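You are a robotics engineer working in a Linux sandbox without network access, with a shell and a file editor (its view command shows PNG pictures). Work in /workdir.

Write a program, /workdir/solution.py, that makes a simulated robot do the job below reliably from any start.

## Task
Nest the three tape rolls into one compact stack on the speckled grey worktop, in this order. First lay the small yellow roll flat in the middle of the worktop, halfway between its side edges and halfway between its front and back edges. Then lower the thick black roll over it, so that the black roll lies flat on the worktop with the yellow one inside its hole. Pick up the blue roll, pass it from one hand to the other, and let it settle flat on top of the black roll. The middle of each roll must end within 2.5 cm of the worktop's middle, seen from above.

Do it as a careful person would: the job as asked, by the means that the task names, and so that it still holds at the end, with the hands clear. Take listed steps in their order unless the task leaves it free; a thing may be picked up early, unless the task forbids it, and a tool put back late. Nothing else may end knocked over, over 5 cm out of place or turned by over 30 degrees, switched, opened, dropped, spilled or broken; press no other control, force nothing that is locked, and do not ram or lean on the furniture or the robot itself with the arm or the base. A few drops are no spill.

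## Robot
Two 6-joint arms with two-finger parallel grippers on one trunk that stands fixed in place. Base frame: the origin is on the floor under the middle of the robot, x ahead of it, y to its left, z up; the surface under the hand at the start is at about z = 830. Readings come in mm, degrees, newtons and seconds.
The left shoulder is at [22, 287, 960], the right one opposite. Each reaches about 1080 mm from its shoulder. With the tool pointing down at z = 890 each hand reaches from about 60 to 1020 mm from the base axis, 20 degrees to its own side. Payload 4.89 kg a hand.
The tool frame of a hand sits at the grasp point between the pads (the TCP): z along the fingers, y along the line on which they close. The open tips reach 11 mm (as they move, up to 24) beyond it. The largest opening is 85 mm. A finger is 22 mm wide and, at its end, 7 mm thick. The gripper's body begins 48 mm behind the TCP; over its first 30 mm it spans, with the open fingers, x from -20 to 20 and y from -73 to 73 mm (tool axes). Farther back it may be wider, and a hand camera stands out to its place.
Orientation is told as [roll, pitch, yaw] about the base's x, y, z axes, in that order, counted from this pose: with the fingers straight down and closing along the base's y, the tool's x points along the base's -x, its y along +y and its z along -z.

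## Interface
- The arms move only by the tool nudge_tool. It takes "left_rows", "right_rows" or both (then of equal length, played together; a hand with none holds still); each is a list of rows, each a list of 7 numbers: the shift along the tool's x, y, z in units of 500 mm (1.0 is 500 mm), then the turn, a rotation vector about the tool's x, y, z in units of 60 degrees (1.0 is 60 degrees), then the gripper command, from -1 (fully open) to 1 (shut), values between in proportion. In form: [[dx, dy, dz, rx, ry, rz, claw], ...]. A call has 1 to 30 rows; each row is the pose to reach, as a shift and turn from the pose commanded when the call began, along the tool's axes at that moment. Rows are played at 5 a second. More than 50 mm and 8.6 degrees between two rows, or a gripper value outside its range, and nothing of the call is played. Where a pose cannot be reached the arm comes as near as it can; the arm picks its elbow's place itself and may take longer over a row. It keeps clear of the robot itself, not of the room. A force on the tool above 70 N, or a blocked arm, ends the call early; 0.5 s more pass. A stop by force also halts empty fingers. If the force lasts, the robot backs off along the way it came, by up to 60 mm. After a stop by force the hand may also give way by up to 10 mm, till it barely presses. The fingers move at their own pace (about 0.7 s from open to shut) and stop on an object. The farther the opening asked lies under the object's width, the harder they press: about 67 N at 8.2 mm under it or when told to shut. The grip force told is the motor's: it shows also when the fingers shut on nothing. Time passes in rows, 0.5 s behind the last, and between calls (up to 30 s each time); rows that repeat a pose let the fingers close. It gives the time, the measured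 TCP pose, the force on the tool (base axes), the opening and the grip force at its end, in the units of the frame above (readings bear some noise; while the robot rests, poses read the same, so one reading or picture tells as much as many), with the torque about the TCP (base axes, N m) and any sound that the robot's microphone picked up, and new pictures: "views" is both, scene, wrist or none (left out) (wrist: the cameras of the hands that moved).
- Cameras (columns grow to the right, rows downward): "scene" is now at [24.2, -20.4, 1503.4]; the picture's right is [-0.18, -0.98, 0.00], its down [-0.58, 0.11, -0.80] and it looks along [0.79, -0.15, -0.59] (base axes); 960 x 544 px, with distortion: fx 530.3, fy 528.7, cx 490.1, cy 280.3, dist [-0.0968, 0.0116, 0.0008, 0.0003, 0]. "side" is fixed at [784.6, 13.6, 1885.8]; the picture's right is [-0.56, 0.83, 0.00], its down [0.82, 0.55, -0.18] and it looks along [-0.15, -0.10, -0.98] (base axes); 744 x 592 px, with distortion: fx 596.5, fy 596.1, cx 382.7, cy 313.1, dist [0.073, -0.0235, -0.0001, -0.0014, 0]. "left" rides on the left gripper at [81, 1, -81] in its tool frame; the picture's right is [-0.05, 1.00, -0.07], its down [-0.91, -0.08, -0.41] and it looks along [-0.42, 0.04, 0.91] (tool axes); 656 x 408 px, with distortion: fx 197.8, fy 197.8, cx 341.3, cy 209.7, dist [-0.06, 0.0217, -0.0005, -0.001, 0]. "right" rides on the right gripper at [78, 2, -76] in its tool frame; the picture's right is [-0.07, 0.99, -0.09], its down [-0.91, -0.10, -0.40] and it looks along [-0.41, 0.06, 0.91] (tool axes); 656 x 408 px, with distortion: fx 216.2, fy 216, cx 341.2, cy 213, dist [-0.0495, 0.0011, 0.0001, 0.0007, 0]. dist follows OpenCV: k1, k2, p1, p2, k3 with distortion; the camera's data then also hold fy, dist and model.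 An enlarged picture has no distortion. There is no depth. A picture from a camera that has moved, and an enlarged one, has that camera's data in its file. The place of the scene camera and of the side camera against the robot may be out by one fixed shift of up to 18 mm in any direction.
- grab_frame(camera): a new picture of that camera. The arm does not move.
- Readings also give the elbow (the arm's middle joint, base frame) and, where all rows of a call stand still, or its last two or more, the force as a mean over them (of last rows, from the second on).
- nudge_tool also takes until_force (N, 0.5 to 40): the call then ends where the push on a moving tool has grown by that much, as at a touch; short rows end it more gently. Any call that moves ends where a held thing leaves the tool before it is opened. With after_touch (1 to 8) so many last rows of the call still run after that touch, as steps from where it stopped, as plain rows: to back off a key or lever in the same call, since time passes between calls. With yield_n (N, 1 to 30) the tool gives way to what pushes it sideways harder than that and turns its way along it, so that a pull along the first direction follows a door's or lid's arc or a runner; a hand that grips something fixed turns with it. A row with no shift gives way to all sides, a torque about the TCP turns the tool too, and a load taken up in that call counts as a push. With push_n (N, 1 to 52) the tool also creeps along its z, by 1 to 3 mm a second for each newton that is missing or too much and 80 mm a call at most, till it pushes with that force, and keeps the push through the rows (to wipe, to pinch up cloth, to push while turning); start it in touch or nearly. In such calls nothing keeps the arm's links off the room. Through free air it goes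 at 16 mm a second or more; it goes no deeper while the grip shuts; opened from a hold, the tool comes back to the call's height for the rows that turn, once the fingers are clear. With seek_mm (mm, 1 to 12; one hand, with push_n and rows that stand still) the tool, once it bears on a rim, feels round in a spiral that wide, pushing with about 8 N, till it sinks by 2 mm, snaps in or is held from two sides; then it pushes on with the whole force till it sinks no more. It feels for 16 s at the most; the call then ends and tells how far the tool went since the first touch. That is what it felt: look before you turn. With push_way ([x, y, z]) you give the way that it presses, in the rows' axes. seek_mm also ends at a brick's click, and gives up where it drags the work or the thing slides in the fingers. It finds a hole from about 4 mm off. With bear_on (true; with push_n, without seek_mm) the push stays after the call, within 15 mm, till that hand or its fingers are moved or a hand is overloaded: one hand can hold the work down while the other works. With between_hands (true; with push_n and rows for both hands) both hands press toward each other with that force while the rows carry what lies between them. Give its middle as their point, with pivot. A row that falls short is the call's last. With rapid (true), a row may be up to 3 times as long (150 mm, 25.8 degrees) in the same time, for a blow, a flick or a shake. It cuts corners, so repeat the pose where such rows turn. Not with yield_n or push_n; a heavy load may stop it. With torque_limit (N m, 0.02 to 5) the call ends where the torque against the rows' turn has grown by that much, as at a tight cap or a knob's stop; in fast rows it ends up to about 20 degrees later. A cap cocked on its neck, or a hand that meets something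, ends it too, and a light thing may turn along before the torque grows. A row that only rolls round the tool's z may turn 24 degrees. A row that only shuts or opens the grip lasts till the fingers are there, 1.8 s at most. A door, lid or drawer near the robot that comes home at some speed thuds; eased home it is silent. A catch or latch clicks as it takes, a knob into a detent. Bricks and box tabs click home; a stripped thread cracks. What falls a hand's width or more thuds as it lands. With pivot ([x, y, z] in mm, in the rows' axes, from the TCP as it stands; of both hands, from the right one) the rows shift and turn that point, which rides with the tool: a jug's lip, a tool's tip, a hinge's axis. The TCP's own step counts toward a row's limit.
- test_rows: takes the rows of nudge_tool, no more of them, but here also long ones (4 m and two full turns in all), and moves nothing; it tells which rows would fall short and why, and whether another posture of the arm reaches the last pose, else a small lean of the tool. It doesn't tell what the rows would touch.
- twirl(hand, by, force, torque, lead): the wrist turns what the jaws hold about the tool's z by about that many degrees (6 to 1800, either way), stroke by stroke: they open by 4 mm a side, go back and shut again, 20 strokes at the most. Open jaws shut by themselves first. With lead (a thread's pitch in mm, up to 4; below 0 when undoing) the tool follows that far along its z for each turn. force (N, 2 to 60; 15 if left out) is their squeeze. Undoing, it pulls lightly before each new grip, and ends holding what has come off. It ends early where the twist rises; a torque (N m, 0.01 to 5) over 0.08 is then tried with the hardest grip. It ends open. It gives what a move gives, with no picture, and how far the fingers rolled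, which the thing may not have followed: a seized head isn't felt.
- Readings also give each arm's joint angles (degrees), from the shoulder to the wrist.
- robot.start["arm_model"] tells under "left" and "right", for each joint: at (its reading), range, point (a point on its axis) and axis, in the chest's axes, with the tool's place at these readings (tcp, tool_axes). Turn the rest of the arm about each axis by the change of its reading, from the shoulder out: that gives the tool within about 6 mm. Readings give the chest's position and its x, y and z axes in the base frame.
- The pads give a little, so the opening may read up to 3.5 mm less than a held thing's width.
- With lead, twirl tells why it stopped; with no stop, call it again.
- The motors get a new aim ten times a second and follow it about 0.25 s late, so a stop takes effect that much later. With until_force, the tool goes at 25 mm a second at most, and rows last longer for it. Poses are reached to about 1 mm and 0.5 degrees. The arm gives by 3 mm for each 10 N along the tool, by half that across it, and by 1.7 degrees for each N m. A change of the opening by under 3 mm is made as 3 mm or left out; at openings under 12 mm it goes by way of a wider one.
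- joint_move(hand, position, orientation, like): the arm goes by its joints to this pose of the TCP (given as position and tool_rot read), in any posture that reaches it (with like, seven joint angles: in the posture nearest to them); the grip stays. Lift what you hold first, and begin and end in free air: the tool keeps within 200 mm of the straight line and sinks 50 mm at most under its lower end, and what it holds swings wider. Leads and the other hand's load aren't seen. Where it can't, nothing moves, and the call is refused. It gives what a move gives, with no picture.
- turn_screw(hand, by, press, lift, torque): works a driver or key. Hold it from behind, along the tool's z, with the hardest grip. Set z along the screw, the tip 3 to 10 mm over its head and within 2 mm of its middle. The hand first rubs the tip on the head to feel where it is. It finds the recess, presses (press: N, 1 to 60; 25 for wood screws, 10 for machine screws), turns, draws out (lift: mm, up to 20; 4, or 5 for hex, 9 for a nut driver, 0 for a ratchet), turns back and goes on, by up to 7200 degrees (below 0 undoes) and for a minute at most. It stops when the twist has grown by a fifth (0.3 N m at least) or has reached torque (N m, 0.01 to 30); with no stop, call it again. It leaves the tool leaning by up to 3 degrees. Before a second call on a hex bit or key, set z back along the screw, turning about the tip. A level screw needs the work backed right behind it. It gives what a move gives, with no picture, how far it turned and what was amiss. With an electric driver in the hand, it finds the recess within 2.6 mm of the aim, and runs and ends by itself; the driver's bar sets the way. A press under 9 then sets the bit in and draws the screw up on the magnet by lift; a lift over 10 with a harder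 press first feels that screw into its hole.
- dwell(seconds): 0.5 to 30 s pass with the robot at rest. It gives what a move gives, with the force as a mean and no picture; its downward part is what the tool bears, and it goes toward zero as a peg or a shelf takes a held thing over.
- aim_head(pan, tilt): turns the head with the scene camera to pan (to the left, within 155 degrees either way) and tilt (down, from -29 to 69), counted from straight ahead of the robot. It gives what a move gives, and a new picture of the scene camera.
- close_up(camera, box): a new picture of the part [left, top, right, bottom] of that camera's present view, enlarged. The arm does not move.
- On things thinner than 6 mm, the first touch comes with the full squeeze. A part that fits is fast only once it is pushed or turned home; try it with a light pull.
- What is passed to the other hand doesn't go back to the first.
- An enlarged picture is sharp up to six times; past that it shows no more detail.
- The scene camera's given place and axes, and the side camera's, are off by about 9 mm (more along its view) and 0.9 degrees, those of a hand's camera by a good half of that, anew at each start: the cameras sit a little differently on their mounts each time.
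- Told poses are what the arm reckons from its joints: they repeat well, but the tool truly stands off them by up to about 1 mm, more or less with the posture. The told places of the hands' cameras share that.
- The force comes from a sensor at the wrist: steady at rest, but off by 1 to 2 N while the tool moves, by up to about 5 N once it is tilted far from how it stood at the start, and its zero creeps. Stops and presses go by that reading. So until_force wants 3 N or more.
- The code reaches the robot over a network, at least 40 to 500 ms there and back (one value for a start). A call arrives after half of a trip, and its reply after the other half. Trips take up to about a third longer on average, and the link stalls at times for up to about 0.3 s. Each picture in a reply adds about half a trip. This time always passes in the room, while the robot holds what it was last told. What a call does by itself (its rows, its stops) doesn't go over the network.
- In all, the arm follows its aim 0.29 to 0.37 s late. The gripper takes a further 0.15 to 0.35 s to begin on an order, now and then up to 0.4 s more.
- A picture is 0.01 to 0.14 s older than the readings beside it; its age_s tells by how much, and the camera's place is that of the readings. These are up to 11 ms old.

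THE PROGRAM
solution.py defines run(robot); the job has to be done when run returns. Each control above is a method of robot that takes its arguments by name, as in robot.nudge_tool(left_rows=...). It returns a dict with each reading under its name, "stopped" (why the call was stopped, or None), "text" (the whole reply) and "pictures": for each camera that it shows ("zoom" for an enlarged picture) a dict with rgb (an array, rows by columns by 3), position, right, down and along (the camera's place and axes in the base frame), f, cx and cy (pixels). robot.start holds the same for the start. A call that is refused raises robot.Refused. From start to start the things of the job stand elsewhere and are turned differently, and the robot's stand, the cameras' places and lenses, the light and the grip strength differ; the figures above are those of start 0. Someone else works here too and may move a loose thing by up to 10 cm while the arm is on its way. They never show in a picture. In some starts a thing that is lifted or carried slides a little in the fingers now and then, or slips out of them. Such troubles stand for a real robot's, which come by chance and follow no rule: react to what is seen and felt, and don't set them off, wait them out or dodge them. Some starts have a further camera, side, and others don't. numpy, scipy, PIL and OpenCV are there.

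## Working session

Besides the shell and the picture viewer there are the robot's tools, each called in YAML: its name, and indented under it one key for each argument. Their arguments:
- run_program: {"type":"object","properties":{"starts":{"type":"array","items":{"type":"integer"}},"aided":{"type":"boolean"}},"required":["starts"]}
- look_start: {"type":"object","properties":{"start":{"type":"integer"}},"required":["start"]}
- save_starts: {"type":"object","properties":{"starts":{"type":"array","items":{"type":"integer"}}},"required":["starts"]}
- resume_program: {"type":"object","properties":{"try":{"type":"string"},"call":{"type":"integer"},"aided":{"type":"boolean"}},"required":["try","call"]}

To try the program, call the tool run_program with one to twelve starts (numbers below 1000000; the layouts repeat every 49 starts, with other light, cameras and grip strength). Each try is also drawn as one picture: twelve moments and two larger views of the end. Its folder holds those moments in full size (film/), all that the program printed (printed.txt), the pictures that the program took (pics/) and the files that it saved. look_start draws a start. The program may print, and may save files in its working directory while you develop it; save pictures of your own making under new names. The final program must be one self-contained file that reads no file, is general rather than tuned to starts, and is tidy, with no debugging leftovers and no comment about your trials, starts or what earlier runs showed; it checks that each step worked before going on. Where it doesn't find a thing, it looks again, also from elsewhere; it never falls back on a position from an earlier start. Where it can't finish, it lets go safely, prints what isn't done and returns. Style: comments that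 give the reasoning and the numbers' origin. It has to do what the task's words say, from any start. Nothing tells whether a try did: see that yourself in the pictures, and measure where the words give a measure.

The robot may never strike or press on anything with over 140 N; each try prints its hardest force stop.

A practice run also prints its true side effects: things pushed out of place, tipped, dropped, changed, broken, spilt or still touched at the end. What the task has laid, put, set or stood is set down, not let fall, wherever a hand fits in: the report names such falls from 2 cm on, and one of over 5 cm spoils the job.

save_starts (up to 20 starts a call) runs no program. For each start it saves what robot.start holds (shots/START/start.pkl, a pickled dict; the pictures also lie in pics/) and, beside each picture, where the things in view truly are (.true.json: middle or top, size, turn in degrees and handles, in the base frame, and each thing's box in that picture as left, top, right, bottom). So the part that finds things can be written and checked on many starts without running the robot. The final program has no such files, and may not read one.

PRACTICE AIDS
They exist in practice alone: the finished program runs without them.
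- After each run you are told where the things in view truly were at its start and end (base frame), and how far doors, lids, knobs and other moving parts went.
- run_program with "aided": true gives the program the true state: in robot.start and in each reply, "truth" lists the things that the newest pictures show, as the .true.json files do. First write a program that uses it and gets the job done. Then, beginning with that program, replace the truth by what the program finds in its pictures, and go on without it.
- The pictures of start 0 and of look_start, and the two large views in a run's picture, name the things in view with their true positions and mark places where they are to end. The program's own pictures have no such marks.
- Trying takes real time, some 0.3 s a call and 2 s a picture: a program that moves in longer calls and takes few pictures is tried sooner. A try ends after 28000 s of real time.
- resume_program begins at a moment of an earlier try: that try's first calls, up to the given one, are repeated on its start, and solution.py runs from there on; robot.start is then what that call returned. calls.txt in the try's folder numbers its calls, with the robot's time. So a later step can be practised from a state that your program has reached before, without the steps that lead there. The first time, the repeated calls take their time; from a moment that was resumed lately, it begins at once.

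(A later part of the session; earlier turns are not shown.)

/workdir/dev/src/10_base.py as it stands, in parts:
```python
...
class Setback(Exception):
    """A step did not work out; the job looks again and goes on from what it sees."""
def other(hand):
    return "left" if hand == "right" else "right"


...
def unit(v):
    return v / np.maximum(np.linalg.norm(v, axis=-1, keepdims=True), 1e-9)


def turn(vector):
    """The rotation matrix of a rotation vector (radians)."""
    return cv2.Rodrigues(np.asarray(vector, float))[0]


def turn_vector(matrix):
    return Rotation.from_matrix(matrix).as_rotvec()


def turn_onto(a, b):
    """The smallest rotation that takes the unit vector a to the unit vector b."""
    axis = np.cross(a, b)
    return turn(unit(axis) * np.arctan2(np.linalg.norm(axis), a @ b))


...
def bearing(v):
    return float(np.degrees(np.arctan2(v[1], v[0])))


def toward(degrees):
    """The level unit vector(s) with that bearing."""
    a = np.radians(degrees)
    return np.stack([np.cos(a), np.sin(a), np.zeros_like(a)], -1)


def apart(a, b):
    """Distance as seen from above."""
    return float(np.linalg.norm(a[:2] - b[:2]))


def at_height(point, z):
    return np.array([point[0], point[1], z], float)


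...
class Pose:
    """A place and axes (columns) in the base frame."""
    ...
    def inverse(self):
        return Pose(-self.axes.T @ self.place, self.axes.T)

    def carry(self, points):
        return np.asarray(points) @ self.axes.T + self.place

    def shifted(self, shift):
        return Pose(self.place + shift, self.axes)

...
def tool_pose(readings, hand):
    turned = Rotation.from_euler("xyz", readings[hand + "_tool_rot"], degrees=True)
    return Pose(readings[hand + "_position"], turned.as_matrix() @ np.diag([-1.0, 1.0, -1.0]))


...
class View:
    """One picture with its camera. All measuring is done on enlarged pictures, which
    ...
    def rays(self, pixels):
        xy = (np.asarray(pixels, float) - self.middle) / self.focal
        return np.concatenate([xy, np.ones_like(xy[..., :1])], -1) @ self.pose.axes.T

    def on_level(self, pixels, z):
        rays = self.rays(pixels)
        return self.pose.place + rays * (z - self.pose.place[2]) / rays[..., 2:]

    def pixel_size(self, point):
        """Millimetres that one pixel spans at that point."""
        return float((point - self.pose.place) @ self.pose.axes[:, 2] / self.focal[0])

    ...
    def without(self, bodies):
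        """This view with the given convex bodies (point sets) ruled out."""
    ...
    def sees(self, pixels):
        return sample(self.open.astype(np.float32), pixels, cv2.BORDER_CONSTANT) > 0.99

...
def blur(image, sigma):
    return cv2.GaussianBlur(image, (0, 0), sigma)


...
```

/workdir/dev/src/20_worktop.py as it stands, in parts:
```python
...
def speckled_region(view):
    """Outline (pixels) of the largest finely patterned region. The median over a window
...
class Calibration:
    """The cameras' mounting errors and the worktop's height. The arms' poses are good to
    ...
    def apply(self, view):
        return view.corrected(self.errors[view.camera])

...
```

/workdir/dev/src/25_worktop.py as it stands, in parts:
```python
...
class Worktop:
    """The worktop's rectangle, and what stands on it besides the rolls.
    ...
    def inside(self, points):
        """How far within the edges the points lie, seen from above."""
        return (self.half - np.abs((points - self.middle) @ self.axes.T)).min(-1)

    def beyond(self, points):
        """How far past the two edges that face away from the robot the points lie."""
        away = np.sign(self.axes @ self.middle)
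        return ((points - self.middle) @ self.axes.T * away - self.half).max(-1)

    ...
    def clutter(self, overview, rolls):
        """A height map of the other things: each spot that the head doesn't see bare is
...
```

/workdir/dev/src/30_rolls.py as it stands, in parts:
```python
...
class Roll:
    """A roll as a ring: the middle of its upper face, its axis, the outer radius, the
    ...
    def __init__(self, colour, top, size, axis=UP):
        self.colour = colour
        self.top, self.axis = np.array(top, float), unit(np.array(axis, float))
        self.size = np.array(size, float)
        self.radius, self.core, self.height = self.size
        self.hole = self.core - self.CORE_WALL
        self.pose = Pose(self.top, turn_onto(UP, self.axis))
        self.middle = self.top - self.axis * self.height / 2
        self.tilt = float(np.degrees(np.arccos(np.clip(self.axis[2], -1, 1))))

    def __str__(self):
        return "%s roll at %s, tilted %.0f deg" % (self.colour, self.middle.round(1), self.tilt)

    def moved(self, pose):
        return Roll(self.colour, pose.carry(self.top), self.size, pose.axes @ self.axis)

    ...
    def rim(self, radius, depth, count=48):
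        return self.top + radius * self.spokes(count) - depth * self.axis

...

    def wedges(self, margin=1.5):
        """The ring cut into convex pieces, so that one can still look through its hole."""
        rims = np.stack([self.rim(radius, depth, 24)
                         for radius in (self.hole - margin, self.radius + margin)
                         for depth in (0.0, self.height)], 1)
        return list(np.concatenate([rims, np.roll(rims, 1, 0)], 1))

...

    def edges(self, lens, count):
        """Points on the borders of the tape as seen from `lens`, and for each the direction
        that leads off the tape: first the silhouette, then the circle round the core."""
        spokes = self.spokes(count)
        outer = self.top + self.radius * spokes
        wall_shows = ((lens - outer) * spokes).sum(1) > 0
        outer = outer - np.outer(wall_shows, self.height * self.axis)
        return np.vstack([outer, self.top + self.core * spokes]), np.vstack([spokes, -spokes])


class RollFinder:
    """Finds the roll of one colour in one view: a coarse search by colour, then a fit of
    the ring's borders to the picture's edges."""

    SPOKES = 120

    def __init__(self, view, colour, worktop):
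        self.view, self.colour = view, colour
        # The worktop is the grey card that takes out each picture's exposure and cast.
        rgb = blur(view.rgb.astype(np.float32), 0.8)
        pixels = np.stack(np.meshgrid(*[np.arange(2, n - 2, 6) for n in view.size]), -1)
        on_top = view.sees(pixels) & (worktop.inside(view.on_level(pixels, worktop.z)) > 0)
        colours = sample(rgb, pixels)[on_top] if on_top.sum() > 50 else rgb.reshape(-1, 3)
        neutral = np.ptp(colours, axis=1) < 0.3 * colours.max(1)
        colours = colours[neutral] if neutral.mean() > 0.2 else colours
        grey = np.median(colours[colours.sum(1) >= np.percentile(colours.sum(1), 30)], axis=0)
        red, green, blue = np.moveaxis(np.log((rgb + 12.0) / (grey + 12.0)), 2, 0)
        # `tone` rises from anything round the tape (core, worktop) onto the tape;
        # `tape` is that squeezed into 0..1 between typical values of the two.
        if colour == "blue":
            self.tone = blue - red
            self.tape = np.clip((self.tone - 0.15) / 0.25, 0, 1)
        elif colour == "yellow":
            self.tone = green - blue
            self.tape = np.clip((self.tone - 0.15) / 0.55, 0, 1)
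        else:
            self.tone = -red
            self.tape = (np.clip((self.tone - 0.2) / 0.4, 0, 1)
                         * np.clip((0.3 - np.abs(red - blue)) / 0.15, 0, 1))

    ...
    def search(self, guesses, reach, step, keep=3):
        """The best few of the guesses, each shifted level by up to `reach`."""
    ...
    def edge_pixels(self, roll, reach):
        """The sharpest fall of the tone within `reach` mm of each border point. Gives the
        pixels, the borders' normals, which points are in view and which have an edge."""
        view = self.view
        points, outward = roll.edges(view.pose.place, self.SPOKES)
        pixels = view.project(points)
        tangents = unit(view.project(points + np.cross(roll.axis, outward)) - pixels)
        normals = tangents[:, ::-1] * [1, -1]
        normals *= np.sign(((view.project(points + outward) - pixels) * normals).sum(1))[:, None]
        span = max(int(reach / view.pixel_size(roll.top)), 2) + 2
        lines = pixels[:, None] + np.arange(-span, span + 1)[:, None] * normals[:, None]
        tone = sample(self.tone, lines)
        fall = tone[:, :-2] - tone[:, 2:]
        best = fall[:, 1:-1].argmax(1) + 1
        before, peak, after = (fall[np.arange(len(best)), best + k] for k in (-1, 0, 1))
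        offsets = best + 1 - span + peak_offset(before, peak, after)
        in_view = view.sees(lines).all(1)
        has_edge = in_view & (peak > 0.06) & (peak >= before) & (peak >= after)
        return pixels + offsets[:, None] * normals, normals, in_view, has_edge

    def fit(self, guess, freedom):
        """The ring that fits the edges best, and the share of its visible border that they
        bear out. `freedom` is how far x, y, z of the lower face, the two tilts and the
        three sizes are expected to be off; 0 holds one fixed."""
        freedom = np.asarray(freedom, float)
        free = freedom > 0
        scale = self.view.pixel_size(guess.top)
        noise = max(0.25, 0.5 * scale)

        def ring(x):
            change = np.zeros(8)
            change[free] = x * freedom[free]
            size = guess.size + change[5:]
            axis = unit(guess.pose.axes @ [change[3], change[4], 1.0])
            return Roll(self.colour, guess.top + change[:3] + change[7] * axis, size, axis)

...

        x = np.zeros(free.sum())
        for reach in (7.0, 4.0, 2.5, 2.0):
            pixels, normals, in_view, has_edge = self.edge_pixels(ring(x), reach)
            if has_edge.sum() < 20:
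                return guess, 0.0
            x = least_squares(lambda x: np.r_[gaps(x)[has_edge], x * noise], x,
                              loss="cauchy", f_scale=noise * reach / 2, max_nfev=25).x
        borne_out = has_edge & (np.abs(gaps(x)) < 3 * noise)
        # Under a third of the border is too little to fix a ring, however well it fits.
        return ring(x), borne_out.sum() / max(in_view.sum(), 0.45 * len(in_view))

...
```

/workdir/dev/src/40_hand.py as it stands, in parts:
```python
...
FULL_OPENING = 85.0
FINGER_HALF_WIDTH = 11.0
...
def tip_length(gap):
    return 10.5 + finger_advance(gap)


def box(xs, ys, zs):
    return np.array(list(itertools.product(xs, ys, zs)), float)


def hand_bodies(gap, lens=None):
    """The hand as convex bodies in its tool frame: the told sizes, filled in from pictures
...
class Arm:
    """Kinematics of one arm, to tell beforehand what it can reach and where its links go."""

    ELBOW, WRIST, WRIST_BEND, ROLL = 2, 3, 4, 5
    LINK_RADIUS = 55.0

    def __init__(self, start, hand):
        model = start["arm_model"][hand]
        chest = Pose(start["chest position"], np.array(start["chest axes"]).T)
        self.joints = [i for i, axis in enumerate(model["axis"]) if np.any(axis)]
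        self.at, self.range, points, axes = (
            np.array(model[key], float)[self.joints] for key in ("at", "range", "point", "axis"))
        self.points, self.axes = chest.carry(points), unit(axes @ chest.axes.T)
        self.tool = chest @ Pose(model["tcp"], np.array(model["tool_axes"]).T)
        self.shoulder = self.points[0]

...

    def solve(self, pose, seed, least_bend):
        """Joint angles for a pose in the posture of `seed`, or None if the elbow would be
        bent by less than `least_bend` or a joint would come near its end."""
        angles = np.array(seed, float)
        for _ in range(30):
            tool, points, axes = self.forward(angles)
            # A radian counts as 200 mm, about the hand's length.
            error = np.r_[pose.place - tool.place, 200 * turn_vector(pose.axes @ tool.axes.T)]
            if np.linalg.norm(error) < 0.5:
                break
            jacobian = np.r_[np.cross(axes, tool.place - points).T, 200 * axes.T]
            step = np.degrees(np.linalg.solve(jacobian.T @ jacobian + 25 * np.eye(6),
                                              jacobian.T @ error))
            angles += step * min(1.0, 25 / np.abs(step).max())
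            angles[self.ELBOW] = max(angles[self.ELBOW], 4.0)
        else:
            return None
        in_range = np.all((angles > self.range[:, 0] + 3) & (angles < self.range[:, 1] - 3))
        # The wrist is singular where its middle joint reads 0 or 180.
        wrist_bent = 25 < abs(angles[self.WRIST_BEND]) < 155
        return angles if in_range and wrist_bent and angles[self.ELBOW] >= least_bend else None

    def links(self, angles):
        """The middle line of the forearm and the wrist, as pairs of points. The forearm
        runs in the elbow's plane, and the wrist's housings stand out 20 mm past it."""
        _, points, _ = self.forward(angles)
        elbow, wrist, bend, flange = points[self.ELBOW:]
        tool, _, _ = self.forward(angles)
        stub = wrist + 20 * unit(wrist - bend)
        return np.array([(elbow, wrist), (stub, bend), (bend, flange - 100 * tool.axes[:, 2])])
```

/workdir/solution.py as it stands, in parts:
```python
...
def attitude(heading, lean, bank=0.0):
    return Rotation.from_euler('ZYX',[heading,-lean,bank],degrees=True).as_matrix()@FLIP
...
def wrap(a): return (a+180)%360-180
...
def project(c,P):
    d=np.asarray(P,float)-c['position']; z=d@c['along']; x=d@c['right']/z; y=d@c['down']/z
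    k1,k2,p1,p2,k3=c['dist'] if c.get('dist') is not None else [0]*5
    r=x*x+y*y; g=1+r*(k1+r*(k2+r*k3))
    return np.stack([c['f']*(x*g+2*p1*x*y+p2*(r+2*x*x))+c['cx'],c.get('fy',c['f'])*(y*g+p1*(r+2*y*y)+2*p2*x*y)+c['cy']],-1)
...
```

```bash
cd /workdir/dev; python3 - <<'E'
p='src/30_rolls.py'; s=open(p).read()
a=s.index('    def wedges('); b=s.index('    def edges(self, lens')
s=s[:a]+'''    def skin(self):
        return np.vstack([self.rim(radius, depth) for radius in (self.hole, self.radius)
                          for depth in (0.0, self.height / 2, self.height)])

    def distances(self, points):
        """How far the points are from the ring; below 0 inside its material."""
        local = (points - self.middle) @ self.pose.axes
        radial = np.hypot(local[..., 0], local[..., 1])
        across = np.maximum(radial - self.radius, self.hole - radial)
        along = np.abs(local[..., 2]) - self.height / 2
        return (np.hypot(np.maximum(across, 0), np.maximum(along, 0))
                + np.minimum(np.maximum(across, along), 0))

    def hides(self, lens, points):
        """For each point, whether the line of sight from `lens` grazes this roll."""
        back = unit(lens - points)
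        nearest = ((self.middle - points) * back).sum(1, keepdims=True)
        steps = np.maximum(nearest + np.linspace(-1.1, 1.1, 50) * self.radius, 0.0)
        return self.distances(points[:, None] + steps[..., None] * back[:, None]).min(1) < 2.0

    def offset(self, roll):
        """How far the rim lies from that of another sighting of this roll, at the most."""
        return float(np.linalg.norm(self.middle - roll.middle)
                     + self.radius * np.linalg.norm(np.cross(self.axis, roll.axis)))

'''+s[b:]
s=s.replace('''        self.tilt = float(np.degrees(np.arccos(np.clip(self.axis[2], -1, 1))))
''','''        self.tilt = float(np.degrees(np.arccos(np.clip(self.axis[2], -1, 1))))
        self.lowest = (self.middle[2] - abs(self.axis[2]) * self.height / 2
                       - self.radius * np.hypot(*self.axis[:2]))
''')
s=s.replace('''    def __init__(self, view, colour, worktop):
        self.view, self.colour = view, colour
''','''    GOOD = 0.75   # share of the visible border that edges must bear out; a true fit has 0.9
    # Expected errors of x, y, z (mm), the two tilts (radians) and the three sizes (mm).
    RESTING = (10, 10, 0, 0, 0, 0.3, 0.3, 0)
    UNSIZED = (10, 10, 0, 0, 0, 5, 5, 5)
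    LOOSE = (8, 8, 4, 0.15, 0.15, 0, 0, 0)

    def __init__(self, view, colour, worktop, rolls=()):
        self.view, self.colour, self.worktop = view, colour, worktop
        self.others = [roll for roll in rolls if roll.colour != colour]
''').replace("    SPOKES = 120\n\n","    SPOKES = 120\n")
s=s.replace('''        in_view = view.sees(lines).all(1)
''','''        in_view = view.sees(lines).all(1)
        for cover in self.others:
            in_view &= ~cover.hides(view.pose.place, points)
''')
s=s.replace('''    def fit(self, guess, freedom):
        """The ring that fits the edges best, and the share of its visible border that they
        bear out. `freedom` is how far x, y, z of the lower face, the two tilts and the
        three sizes are expected to be off; 0 holds one fixed."""''','''    def fit(self, guess, freedom, least_seen):
        """The ring that fits the edges best, and the share of its visible border that they
        bear out, marked down if under `least_seen` of the border is visible. `freedom`
        holds the expected errors of the guess; a 0 keeps that figure as it is."""''')
a=s.index('        borne_out = has_edge')
s=s[:a]+'''        borne_out = (has_edge / (1 + (gaps(x) / (3 * noise)) ** 4)).sum()
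        return ring(x), borne_out / max(in_view.sum(), least_seen * len(in_view))

    def best(self, guesses, freedom, least_seen=0.4):
        """The best fit from these guesses, or None if the edges bear none of them out."""
        roll, share = max((self.fit(guess, freedom, least_seen) for guess in guesses),
                          key=lambda pair: pair[1], default=(None, 0.0))
        return roll if share > self.GOOD else None

    def confirm(self, expected):
        """The roll if it still rests about where it did. A short arc is enough for that."""
        freedom = self.RESTING if expected.tilt < 1.0 else self.LOOSE
        return self.best([expected] + self.search([expected], 16.0, 2.0), freedom, 0.2)

    def flat(self, like, freedom):
        """A roll like that one, lying flat anywhere on the worktop or on another roll."""
        steps = np.arange(-400.0, 401.0, 100.0)
        feet = self.worktop.middle + box(steps, steps, (0.0,))
        feet = feet[self.worktop.inside(feet) > -60.0]
        guesses = self.search([like.lying(foot) for foot in feet], 52.0, 4.0)
        guesses += self.search([like.lying(roll.top) for roll in self.others], 52.0, 4.0, 1)
        return self.best(guesses, freedom)

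    def askew(self, like):
        """A roll like that one, leaning on something or standing on its edge."""
        view = self.view
        pixels = np.stack(np.meshgrid(*[np.arange(n) for n in view.size]), -1)
        points = view.on_level(pixels, self.worktop.z + like.height)
        tape = (self.tape * view.open * (self.worktop.inside(points) > 0)).astype(np.float32)
        mass = blur(tape, 0.6 * like.radius / view.pixel_size(self.worktop.middle))
        guesses = []
        for _ in range(2):
            spot = points[np.unravel_index(mass.argmax(), mass.shape)]
            mass[np.linalg.norm(points - spot, axis=2) < 2 * like.radius] = 0.0
            for tilt, way in itertools.product((12, 24, 36, 50, 65, 90), range(0, 360, 15)):
                axis = turn(np.radians(tilt) * toward(float(way))) @ UP
                roll = Roll(self.colour, spot, like.size, axis)
                if axis @ (view.pose.place - spot) > 0:
                    drop = (self.worktop.z - roll.lowest) * UP
                    guesses.append(roll.moved(Pose(drop, np.eye(3))))
        return self.best(self.search(guesses, 60.0, 4.0, 10), self.LOOSE)

    def anywhere(self, expected):
        return (self.confirm(expected) or self.flat(expected, self.RESTING)
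                or self.askew(expected))

    def gripped(self, expected, tool):
        """The roll in the fingers of the hand at `tool`. Between the pads it can only have
        slid in their plane, or swung about the line on which they close."""
        roll = self.best([expected], self.LOOSE)
        if roll is None:
            swings = np.radians(np.arange(-48, 49, 8))
            pivot = 10.0 * UP
            guesses = []
            for swing, sink in itertools.product(swings, (-6.0, 0.0, 6.0, 12.0)):
                swung = turn([0.0, swing, 0.0])
                slide = tool @ Pose(pivot - swung @ pivot, swung) @ tool.inverse()
                guesses.append(expected.moved(slide.shifted(-sink * UP)))
            roll = self.best(self.search(guesses, 20.0, 2.0, 6), self.LOOSE)
        return roll


'''
open(p,'w').write(s)
p='src/40_hand.py'; s=open(p).read()
s=s.replace('''        _, points, _ = self.forward(angles)
        elbow, wrist, bend, flange = points[self.ELBOW:]
        tool, _, _ = self.forward(angles)
''','''        tool, points, _ = self.forward(angles)
        elbow, wrist, bend, flange = points[self.ELBOW:]
''').replace("ELBOW, WRIST, WRIST_BEND, ROLL = 2, 3, 4, 5","ELBOW, WRIST_BEND = 2, 4").replace('''    LINK_RADIUS = 55.0
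''','''    LINK_RADIUS = 55.0
    # The working posture: elbow up as at the start, the camera rolled round to the top.
    READY = (10.0, 30.0, 70.0, 120.0, 80.0, 130.0)
''').replace('''    def solve(self, pose, seed, least_bend):
        """Joint angles for a pose in the posture of `seed`, or None if the elbow would be
        bent by less than `least_bend` or a joint would come near its end."""
        angles = np.array(seed, float)''','''    def solve(self, pose, least_bend=14.0):
        """Joint angles for a pose in the working posture, or None if the elbow would be
        bent by less than `least_bend` or a joint would come near its end. A bend of 14
        degrees leaves 6 mm of reach, which is what the arm's model may be off by."""
        angles = np.array(self.READY)''')
open(p,'w').write(s)
E
cat > src/50_body.py <<'E'
def poses_along(hand, stations, stride, eased=False):
    """Poses from the first station through the others, at most `stride` mm and 7.5 degrees
    apart (a row may turn by 8.6). Eased, they set off and arrive in shorter steps."""
    rows = np.array([np.r_[pose.place, pose.angles()] for pose in stations])
    # Headings are counted so that the camera swings round by the robot's middle, which
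    # keeps the wrist's last joint off its end.
    rows[:, 3] = 120 * INWARD[hand] + wrap(rows[:, 3] - 120 * INWARD[hand])
    legs = np.diff(rows, axis=0)
    steps = np.maximum(np.linalg.norm(legs[:, :3], axis=1) / stride,
                       (np.hypot(legs[:, 3], legs[:, 4]) + np.abs(legs[:, 5])) / 7.5)
    marks = np.r_[0.0, np.cumsum(steps + 1e-6)]
    count = int(np.ceil(marks[-1])) + (2 if eased else 0)
    pace = np.ones(count)
    if eased:
        pace = np.minimum(1.0, (np.minimum(np.arange(count), np.arange(count)[::-1]) + 1) / 3)
    reached = np.cumsum(pace) / pace.sum() * marks[-1]
    rows = np.column_stack([np.interp(reached, marks, column) for column in rows.T])
    return [Pose(row[:3], attitude(*row[3:])) for row in rows]


class Body:
    """The robot's controls, in terms of poses in the base frame."""

    def __init__(self, robot):
        self.robot = robot
        self.readings = robot.start
        self.arms = {hand: Arm(robot.start, hand) for hand in HANDS}
        self.opening = {hand: FULL_OPENING for hand in HANDS}
        self.plain = {camera: View(camera, robot.start["pictures"][camera])
                      for camera in HANDS + ("scene",)}
        self.mounts = {hand: self.tool(hand).inverse() @ self.plain[hand].told for hand in HANDS}
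        self.skins = {}

    def tool(self, hand):
        return tool_pose(self.readings, hand)

    def gap(self, hand):
        return self.readings[hand + "_finger_gap"]

    def skin(self, hand, gap):
        """Points on the hand in its tool frame, at that opening."""
        key = hand, round(gap)
        if key not in self.skins:
            self.skins[key] = skin(hand_bodies(round(gap), self.mounts[hand].place))
        return self.skins[key]

    def shapes(self, camera):
        """The convex bodies of the robot that can get into that camera's view."""
        ball = 1.15 * Arm.LINK_RADIUS * unit(box(*[(-1, 0, 1)] * 3))
        bodies = []
        for hand, arm in self.arms.items():
            lens = None if hand == camera else self.mounts[hand].place
            bodies += map(self.tool(hand).carry, hand_bodies(self.gap(hand), lens))
            if hand != camera:
                angles = np.array(self.readings[hand + "_joint angles"])[arm.joints]
                bodies += [np.vstack([a + ball, b + ball]) for a, b in arm.links(angles)]
        return bodies

    def play(self, paths, **options):
        """Take the hands through their lists of poses; gives the reason of a stop, if any."""
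        count = max(len(poses) for poses in paths.values())
        # 22 rows turn by under 180 degrees, so each row's rotation vector is unambiguous.
        for chunk in np.array_split(np.arange(count), int(np.ceil(count / 22))):
            rows = {}
            for hand, poses in paths.items():
                here, claw = self.tool(hand).inverse(), 1 - 2 * self.opening[hand] / FULL_OPENING
                steps = [here @ poses[min(i, len(poses) - 1)] for i in chunk]
                rows[hand + "_rows"] = [
                    np.r_[step.place / 500, np.degrees(turn_vector(step.axes)) / 60, claw].tolist()
                    for step in steps]
            self.readings = self.robot.nudge_tool(**rows, **options)
            if self.readings["stopped"]:
                return self.readings["stopped"]
        return None

    def settle(self):
        self.readings = self.robot.dwell(seconds=0.5)

    def set_opening(self, hand, opening):
        """Open or shut the fingers on the spot; 4 rows cover their delay and their way."""
        self.opening[hand] = float(np.clip(opening, 0.0, FULL_OPENING))
        self.play({hand: [self.tool(hand)] * 4})

    def aim_head(self, pan, tilt):
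        self.readings = self.robot.aim_head(pan=pan, tilt=tilt)
        self.plain["scene"] = View("scene", self.readings["pictures"]["scene"])

    def close_up(self, camera, points=None):
        """An enlarged picture that takes in the points. Without points, of the middle of
        the view, where a hand's camera looks out past the fingers."""
        plain = self.plain[camera]
        if camera in HANDS:
            # A picture is a little older than its readings, so the arm must be at rest.
            self.settle()
            plain.pose = self.tool(camera) @ self.mounts[camera]
        if points is None:
            low, high = plain.size * [0.17, 0.02], plain.size * [0.83, 0.69]
        else:
            pixels = plain.project(points)
            low = np.clip(pixels.min(0), 0, plain.size - 60)
            high = np.clip(pixels.max(0), low + 60, plain.size)
        reply = self.robot.close_up(camera=camera, box=[int(v) for v in (*low, *high)])
        return View(camera, reply["pictures"]["zoom"])


E
cat > src/60_plan.py <<'E'
# ------------------------------------------------------------------ planning

class Grip:
    """One way to hold a roll. The small roll is taken across its diameter (side 0); the
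    others are wider than the jaws and are pinched by the wall on one side (1 or -1).
    Much of the worktop is out of an upright hand's reach, so the fingers lean away from
    the shoulder. They lean about the line on which they close: the pads stay on the wall."""

    SINK = 6.0   # the pads' patch of contact is centred about this far below the rim

    def __init__(self, roll, side, lean, depth):
        self.side, self.lean, self.depth = side, lean, depth
        sin, cos = abs(np.sin(np.radians(lean))), np.cos(np.radians(lean))
        if side:
            # The flat inner pad bridges a chord of the hole, so the wall seems thicker.
            width = 2 * FINGER_HALF_WIDTH
            chord = (width + max(depth - width * sin, 0.0) * sin) / cos
            self.gap = roll.radius - np.sqrt(max(roll.hole ** 2 - chord ** 2 / 4, 0.0))
        else:
            self.gap = 2 * roll.radius
        self.opening = min(self.gap + 22.0, FULL_OPENING)
        # The full squeeze comes at 8.2 mm under the width.
        self.closing = 0.0 if side else self.gap - 14.0
        self.across = side * (roll.radius - self.gap / 2)
        # `depth` is how far below the rim the tip's lower (rounded) corner ends up.
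        self.along = (depth - self.SINK - 10.0 * sin) / cos - tip_length(self.gap)

    def pose(self, roll, heading):
        axes = attitude(heading, self.lean)
        return roll.pose @ Pose(axes @ [0.0, self.across, self.along] - self.SINK * UP, axes)


class Hold:
    """A roll in a hand: where it sits in the tool frame, and the opening it was taken at."""

    def __init__(self, roll, tool, gap):
        self.roll, self.gap = roll.moved(tool.inverse()), gap

    def pose(self, foot, heading):
        """The tool's pose that has the roll level with its lower face at `foot`."""
        level = Pose(np.zeros(3), turn_onto(FINGERS_DOWN @ self.roll.axis, UP) @ FINGERS_DOWN)
        axes = turn(np.radians(heading - level.angles()[0]) * UP) @ level.axes
        return Pose(foot + self.roll.height * UP - axes @ self.roll.top, axes)


def cheapest(options):
    """The option with the least cost (its first entry), or None."""
    return min(filter(None, options), key=lambda option: option[0], default=None)


class Planner:
    """Chooses grips, poses and ways that are in reach and keep clear of everything."""

    TOUCHING = 100.0                       # the cost of a pose that would touch something
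    LEANS = range(10, 51, 5)               # past 50 the finger's linkage meets the rim
    SWINGS = (3, 12, 25, 40, 55, 70, 90)   # headings, inward of the line from the shoulder
    HOVER = 45.0                           # how far above a grip or a lay-down a hand waits
    PASSING_HEIGHT = 45.0                  # of the roll's lower face as it changes hands

    def __init__(self, body, worktop):
        self.body, self.worktop = body, worktop
        self.rolls = {}      # by colour: where each roll last lay
        self.holds = {}      # by hand
        self.clutter = None

    def lying(self):
        held = [hold.roll.colour for hold in self.holds.values()]
        return [roll for roll in self.rolls.values() if roll.colour not in held]

    def held(self, hand):
        return self.holds[hand].roll.moved(self.body.tool(hand))

    def crowding(self, points, but=None):
        """What it costs to have these points where they are: 0 with room to spare, up to 10
        as a gap closes, TOUCHING once it has. The roll of colour `but` doesn't count."""
        gaps = [(roll.distances(points).min(), 15.0) for roll in self.lying() if roll.colour != but]
        gaps.append((points[:, 2].min() - self.worktop.z, 2.0))
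        # The room's walls rise just behind the far edges.
        gaps.append((50.0 - self.worktop.beyond(points).max(), 40.0))
        if self.clutter is not None:
            gaps += zip(self.clutter.distances(points), (15.0, 45.0))
        return sum(self.TOUCHING if gap < 0.5 else 10.0 * max(1 - gap / wanted, 0.0) ** 2
                   for gap, wanted in gaps)

    def strain(self, hand, poses, least_bend=14.0):
        """What these poses cost the arm, or None if it can't safely take one of them."""
        arm, cost = self.body.arms[hand], 0.0
        for pose in poses:
            angles = arm.solve(pose, least_bend)
            if angles is None:
                return None
            wrist = arm.links(angles)[1:].reshape(-1, 3)
            # The wrist stays over the height of a roll, or of a thing on a shelf alongside,
            # and it doesn't stand out far past the edges that have walls behind them.
            overhang = self.worktop.beyond(wrist).max() + arm.LINK_RADIUS
            if wrist[:, 2].min() - arm.LINK_RADIUS < self.worktop.z + 70.0 or overhang > 55.0:
                return None
            cost = max(cost, (max(35.0 - angles[arm.ELBOW], 0.0) / 12) ** 2
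                       + (max(overhang - 15.0, 0.0) / 12) ** 2)
        return cost

    def best_pose(self, hand, poses, points, colour):
        """(cost, pose, index) of the least crowded pose that the arm can take and rise from."""
        costs = [self.crowding(pose.carry(points), colour) + 0.1 * i / len(poses)
                 for i, pose in enumerate(poses)]
        best = None
        for i in np.argsort(costs):
            if costs[i] >= (best[0] if best else self.TOUCHING):
                break
            strain = self.strain(hand, [poses[i].shifted(self.HOVER * UP), poses[i]])
            if strain is not None:
                best = cheapest([best, (costs[i] + strain, poses[i], i)])
        return best

    def headings(self, hand, point):
        straight = bearing(point - self.body.arms[hand].shoulder)
        return [straight + INWARD[hand] * swing for swing in self.SWINGS]

    def swept(self, hand, shut, opened):
        """Points on the hand both shut on a roll and opened round it."""
        return np.vstack([self.body.skin(hand, shut), self.body.skin(hand, opened)])

    def grips(self, roll, leans):
        # The tips end 4 mm short of the roll's lower face; in the black roll's hole they
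        # end 7 mm short of the yellow roll that will be under them.
        depth = roll.height - 4.0
        if roll.colour == "black":
            depth = roll.height - self.rolls["yellow"].height - 7.0
        sides = (0,) if 2 * roll.radius < FULL_OPENING - 8.0 else (1, -1)
        return [Grip(roll, side, lean, depth) for side in sides for lean in leans]

    def laying(self, hand, hold, foot):
        """(cost, pose, index) for laying what is held down at `foot`, or None."""
        poses = [hold.pose(foot, heading) for heading in self.headings(hand, foot)]
        points = self.swept(hand, hold.gap, min(hold.gap + 18.0, FULL_OPENING))
        return self.best_pose(hand, poses, points, hold.roll.colour)

    def picking(self, hand, roll, foot=None, liked_lean=20.0):
        """(cost, hand, grip, heading) of the best way for that hand to pick the roll up
        such that it can then lay it down at `foot`, or None."""
        leans, headings = self.LEANS, self.headings(hand, roll.top)
        if roll.tilt > 5.0:
            leans, headings = range(-45, 46, 15), np.arange(0.0, 360.0, 20.0)
        best = None
        for grip in sorted(self.grips(roll, leans), key=lambda g: abs(g.lean - liked_lean)):
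            cost = ((grip.lean - liked_lean) / 12) ** 2
            if best and cost >= best[0]:
                break
            poses = [grip.pose(roll, heading) for heading in headings]
            pick = self.best_pose(hand, poses, self.swept(hand, grip.gap, grip.opening),
                                  roll.colour)
            if pick is None:
                continue
            lay = (0.0,) if foot is None else self.laying(
                hand, Hold(roll, pick[1], grip.gap), foot)
            if lay:
                best = cheapest([best, (cost + pick[0] + lay[0], hand, grip, headings[pick[2]])])
        return best

    def takings(self, taker, roll, foot):
        """(cost, grip) for each grip with which the taking hand can lay the roll at `foot`.
        It leans by 25 degrees or more, to have its body well off the giving hand."""
        options = []
        for grip in self.grips(roll, range(25, 51, 5)):
            lay = self.laying(taker, Hold(roll, grip.pose(roll, 0.0), grip.gap), foot)
            if lay:
                options.append((lay[0] + ((grip.lean - 30.0) / 12) ** 2, grip))
        return options

    def free_spots(self, roll, near, margin):
        """Feet on the worktop, nearest first, where the roll has that much room all round
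        and leaves the middle free for the stack and a finger beside it."""
        steps = np.arange(-400.0, 401.0, 25.0)
        feet = self.worktop.middle + box(steps, steps, (0.0,))
        feet = feet[self.worktop.inside(feet) > roll.radius + margin]
        stack = self.rolls["black"].radius + 25.0
        for foot in sorted(feet, key=lambda foot: apart(foot, near)):
            disc = np.vstack([foot + 10.0 * UP + radius * toward(np.arange(0.0, 360.0, 10.0))
                              for radius in np.linspace(10.0, roll.radius + margin, 6)])
            if (apart(foot, self.worktop.middle) > stack + roll.radius
                    and self.crowding(disc, roll.colour) < self.TOUCHING):
                yield foot

    def meeting(self, giver, foot):
        """The giving hand's pose for passing its roll on, and the taking hand's grip and
        heading. The hands pinch opposite walls and lean apart, like the blades of a
        propeller. The roll stays level and low over bare worktop, in case it slips."""
        taker, hold = other(giver), self.holds[giver]
        model = hold.roll.lying(np.zeros(3))
        giving_hand = cKDTree(hold.pose(np.zeros(3), 0.0).carry(
            self.swept(giver, hold.gap, hold.gap + 18.0)))
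        options = []
        for cost, grip in self.takings(taker, model, foot):
            points = self.swept(taker, grip.gap, grip.opening)
            for spread in (140.0, 160.0, 180.0, 200.0):
                pose = grip.pose(model, INWARD[taker] * spread)
                room = giving_hand.query(pose.carry(points))[0].min()
                if room > 10.0:
                    options.append((cost + (max(28.0 - room, 0.0) / 6) ** 2, grip, spread))
        options.sort(key=lambda option: option[0])
        for margin in (45.0, 10.0):
            spots = itertools.islice(self.free_spots(model, self.held(giver).top, margin), 40)
            for (_, grip, spread), spot, skew in itertools.product(
                    options[:4], spots, (0.0, -20.0, 20.0)):
                spot = spot + self.PASSING_HEIGHT * UP
                heading = INWARD[taker] * spread / 2 + skew
                giving = hold.pose(spot, INWARD[giver] * spread / 2 + skew)
                taking = grip.pose(model.lying(spot), heading)
                if all(self.can_back_off(hand, pose)
                       for hand, pose in ((giver, giving), (taker, taking))):
                    return giving, grip, heading
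        raise Setback("there is no room to pass the blue roll over")

    def can_back_off(self, hand, pose):
        poses = [pose, pose.shifted(-100.0 * pose.axes[:, 2])]
        return (self.crowding(pose.carry(self.body.skin(hand, 45.0))) < 3.0
                and self.strain(hand, poses, 25.0) is not None)

    def outline(self, hand):
        """Points on the hand and on what it holds, in the tool frame."""
        if hand in self.holds:
            hold = self.holds[hand]
            return np.vstack([self.body.skin(hand, hold.gap), hold.roll.skin()])
        return self.swept(hand, self.body.gap(hand), self.body.opening[hand])

    def route(self, hand, goal):
        """Stations from the hand's pose to the goal: straight, round or over things. A load
        is kept low and over the worktop, so that a slip does no harm."""
        start, points, loaded = self.body.tool(hand), self.outline(hand), hand in self.holds
        level = max(start.place[2], goal.place[2])
        straight = poses_along(hand, [start, goal], 5.0)
        halfway = straight[(len(straight) - 1) // 2]
        sideways = unit(np.cross(UP, goal.place - start.place))
        ways = [(0.0, [start, goal])]
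        for rise, swerve in itertools.product((0, 15, 30, 60, 100, 150), (0, -60, 60, -120, 120)):
            stations = [Pose(at_height(pose.place, level + rise), pose.axes)
                        for pose in (start, halfway.shifted(swerve * sideways), goal)]
            if not (loaded and swerve and self.worktop.inside(stations[1].place) < 90.0):
                effort = 0.5 + abs(swerve) / 60 + rise / (8 if loaded else 60)
                ways.append((effort, [start, *stations, goal]))
        # Near its ends a way can't be roomier than they are.
        ends = max(self.crowding(pose.carry(points)) for pose in (start, goal))
        best = None
        for effort, stations in sorted(ways, key=lambda way: way[0]):
            if best and effort >= best[0]:
                break
            worst = max(self.crowding(pose.carry(points))
                        for pose in poses_along(hand, stations, 10.0))
            cost = effort + 2 * max(worst - ends, 0.0)
            if (worst < max(self.TOUCHING, ends + 10.0) and not (best and cost >= best[0])
                    and self.strain(hand, poses_along(hand, stations, 40.0), 6.0) is not None):
                best = cost, stations
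        if best is None:
            raise Setback("the %s hand has no free way to %s" % (hand, goal.place.round()))
        return best[1]


E
cat > src/70_job.py <<'E'
# ------------------------------------------------------------------- the job

class Job:
    """Looks at the worktop, does the first step that is still open, and looks again. So a
    roll that has slipped or been moved is simply found and fetched once more."""

    ROUNDS = 16             # the three steps, the last look, and room for mishaps
    FREE_STRIDE = 40.0      # mm a row: 200 mm/s with an empty hand,
    LOADED_STRIDE = 22.0    # 110 mm/s with a roll
    # How near the middle each roll has to be. The task allows 25 mm, of which 5 are kept
    # for the error of the survey; the lower rolls keep more, as the next is laid on them.
    ALLOWED = {"yellow": 15.0, "black": 18.0, "blue": 20.0}

    def __init__(self, robot):
        self.robot = robot
        self.body = Body(robot)
        self.calibration = self.worktop = self.plan = None
        # The hands start well above everything, so that height is free to move in.
        self.free_height = max(self.body.tool(hand).place[2] for hand in HANDS)
        self.giver = None        # the hand that first had the blue roll
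        self.passed = False      # whether it has handed it on
        self.open_steps = ["yellow", "black", "blue"]

    # ---- moving

    def move(self, hand, stations, stride=None):
        """Follow the stations. A stop or a lost load is a setback."""
        stride = stride or (self.LOADED_STRIDE if self.holding(hand) else self.FREE_STRIDE)
        stopped = self.body.play({hand: poses_along(hand, stations, stride, eased=True)})
        self.check_holds()
        if stopped:
            raise Setback("the %s hand was %s" % (hand, stopped))

    def go(self, hand, goal, stride=None):
        self.move(hand, [self.body.tool(hand), goal], stride)

    def travel(self, hand, goal):
        self.move(hand, self.plan.route(hand, goal))

    def trim(self, hand, goal):
        """Work off the millimetre or so by which a longer move may miss its pose."""
        for _ in range(2):
            self.body.settle()
            if np.linalg.norm(self.body.tool(hand).place - goal.place) < 0.6:
                break
            self.go(hand, goal, 5.0)

    def feel(self, hand, goal, stride):
        """Move toward the goal till something is touched; gives how far short it ended.
        The force reading wanders by 2 N, so 5 N is the lightest touch that is sure."""
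        self.body.play({hand: poses_along(hand, [self.body.tool(hand), goal], stride)},
                       until_force=5.0)
        self.check_holds()
        return float(np.linalg.norm(self.body.tool(hand).place - goal.place))

    def rise(self, hand, height):
        self.go(hand, self.body.tool(hand).shifted(height * UP), 12.0)

    def park(self, hands=HANDS):
        """Take the hands back in front of their shoulders, out of the head's view."""
        for hand in hands:
            place = [400.0, self.body.arms[hand].shoulder[1] - 35.0, self.free_height]
            pose = Pose(place, attitude(60.0 * INWARD[hand], 0.0))
            if np.linalg.norm(self.body.tool(hand).place - pose.place) > 15.0:
                (self.travel if self.plan else self.go)(hand, pose)

    # ---- seeing

    def view(self, camera, points=None):
        view = self.body.close_up(camera, points)
        if self.calibration:
            view = self.calibration.apply(view)
        view = view.without(self.body.shapes(camera))
        view.open = cv2.erode(view.open, np.ones((7, 7), np.uint8))
        return view

    def view_of(self, camera, roll, margin=22.0):
        return self.view(camera, roll.outline(margin))

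    def finder(self, view, colour):
        rolls = self.plan.lying() + [self.plan.held(hand) for hand in self.plan.holds]
        return RollFinder(view, colour, self.worktop, rolls)

    def overview(self):
        corners = self.worktop.corners(25.0)
        return self.view("scene", np.vstack([corners, corners + 60.0 * UP]))

    def frame_worktop(self):
        """An enlarged head picture that the speckled top fills, and the top's outline in it."""
        # First all that the arms can reach, from a hand's length below them downward.
        reach = np.array([[430.0, 0.0, 0.0], [900.0, 650.0, 0.0], [900.0, -650.0, 0.0],
                          [1450.0, 0.0, 0.0]])
        reach = np.vstack([reach + (self.free_height - depth) * UP for depth in (200.0, 400.0)])
        for pan in (-5.0, -30.0, 20.0):
            self.body.aim_head(pan, 38.0)
            view = self.view("scene", reach @ turn(np.radians(pan) * UP).T)
            outline = speckled_region(view)
            if outline is not None:
                outline = outline.mean(0) + 1.12 * (outline - outline.mean(0))
                view = self.view("scene", view.pose.place + 1000.0 * view.rays(outline))
                outline = speckled_region(view)
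            if outline is not None:
                return view, outline
        raise Setback("the speckled worktop is not in view")

    def within_reach(self, hand, pose):
        """The pose, drawn toward the shoulder till the arm takes it with ease."""
        arm = self.body.arms[hand]
        for _ in range(20):
            if arm.solve(pose, 30.0) is not None:
                return pose
            pose = pose.shifted(20.0 * toward(bearing(arm.shoulder - pose.place)))
        raise Setback("the %s arm has no posture for looking at the worktop" % hand)

    def survey(self):
        """Calibrate the cameras on the worktop's pattern, and measure the worktop."""
        self.calibration = None
        self.park()
        overview, outline = self.frame_worktop()
        self.calibration = calibration = Calibration(overview)

        def rough_middle(z):
            (x, y), _, _ = cv2.minAreaRect(overview.on_level(outline, z)[:, :2].astype(np.float32))
            return np.array([x, y, z])

        def look_from(hand, place, heading, lean):
            self.go(hand, self.within_reach(
                hand, Pose(place, attitude(INWARD[hand] * heading, lean))))
            return calibration.add(self.view(hand))

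        # Till the height is known, the hand stays as high as it started.
        ahead = toward(bearing(rough_middle(self.free_height - 300.0)))
        if not any(look_from("right", distance * ahead + self.free_height * UP, 50.0, 30.0)
                   for distance in (700.0, 800.0, 600.0)):
            raise Setback("the worktop's pattern can't be made out from the hand")
        # Turning shows a camera's sideways error, leaning its error in height. Each entry:
        # ahead of the middle, toward the hand's own side, above the top, heading, lean.
        stations = ((-150, 60, 190, 110, 25), (-130, 30, 180, 55, 5),
                    (-200, 90, 165, 45, 55), (-30, 20, 200, 50, 40))
        for hand in ("right", "left"):
            for forward, aside, height, heading, lean in stations:
                offset = [forward, -INWARD[hand] * aside, height]
                look_from(hand, rough_middle(calibration.z) + offset, heading, lean)
            self.park([hand])
        if min(map(calibration.count, HANDS)) < 3:
            raise Setback("too few hand views show the worktop's pattern")
        worktop = Worktop(calibration, rough_middle(calibration.z))
        if worktop.filled < 0.5 or worktop.spilled > 0.03:
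            raise Setback("the worktop's edges don't make a rectangle")
        self.worktop, self.plan = worktop, Planner(self.body, worktop)
        print("worktop: middle %s, size %s" % (worktop.middle.round(1), (2 * worktop.half).round()))

    def peer(self, point):
        """A hand's view from as straight above the point as an arm can get."""
        hand = min(HANDS, key=lambda hand: apart(point, self.body.arms[hand].shoulder))
        self.park([other(hand)])
        self.body.opening[hand] = FULL_OPENING
        axes = attitude(self.plan.headings(hand, point)[1], 35.0)
        place = at_height(point - axes @ self.body.mounts[hand].place, self.worktop.z + 185.0)
        self.travel(hand, self.within_reach(hand, Pose(place, axes)))
        return self.view(hand, at_height(point, self.worktop.z) + 150.0 * toward(
            np.arange(0.0, 360.0, 30.0)))

    def spot(self, view, colour):
        """Look for one roll in a view and note where it lies; tells whether it was seen."""
        finder, roll = self.finder(view, colour), self.plan.rolls.get(colour)
        if roll:
            roll = finder.anywhere(roll)
        else:
            # At first sight it is measured, in a picture that it fills.
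            roll = finder.flat(Roll(colour, np.zeros(3), Roll.USUAL[colour]), finder.UNSIZED)
            if roll:
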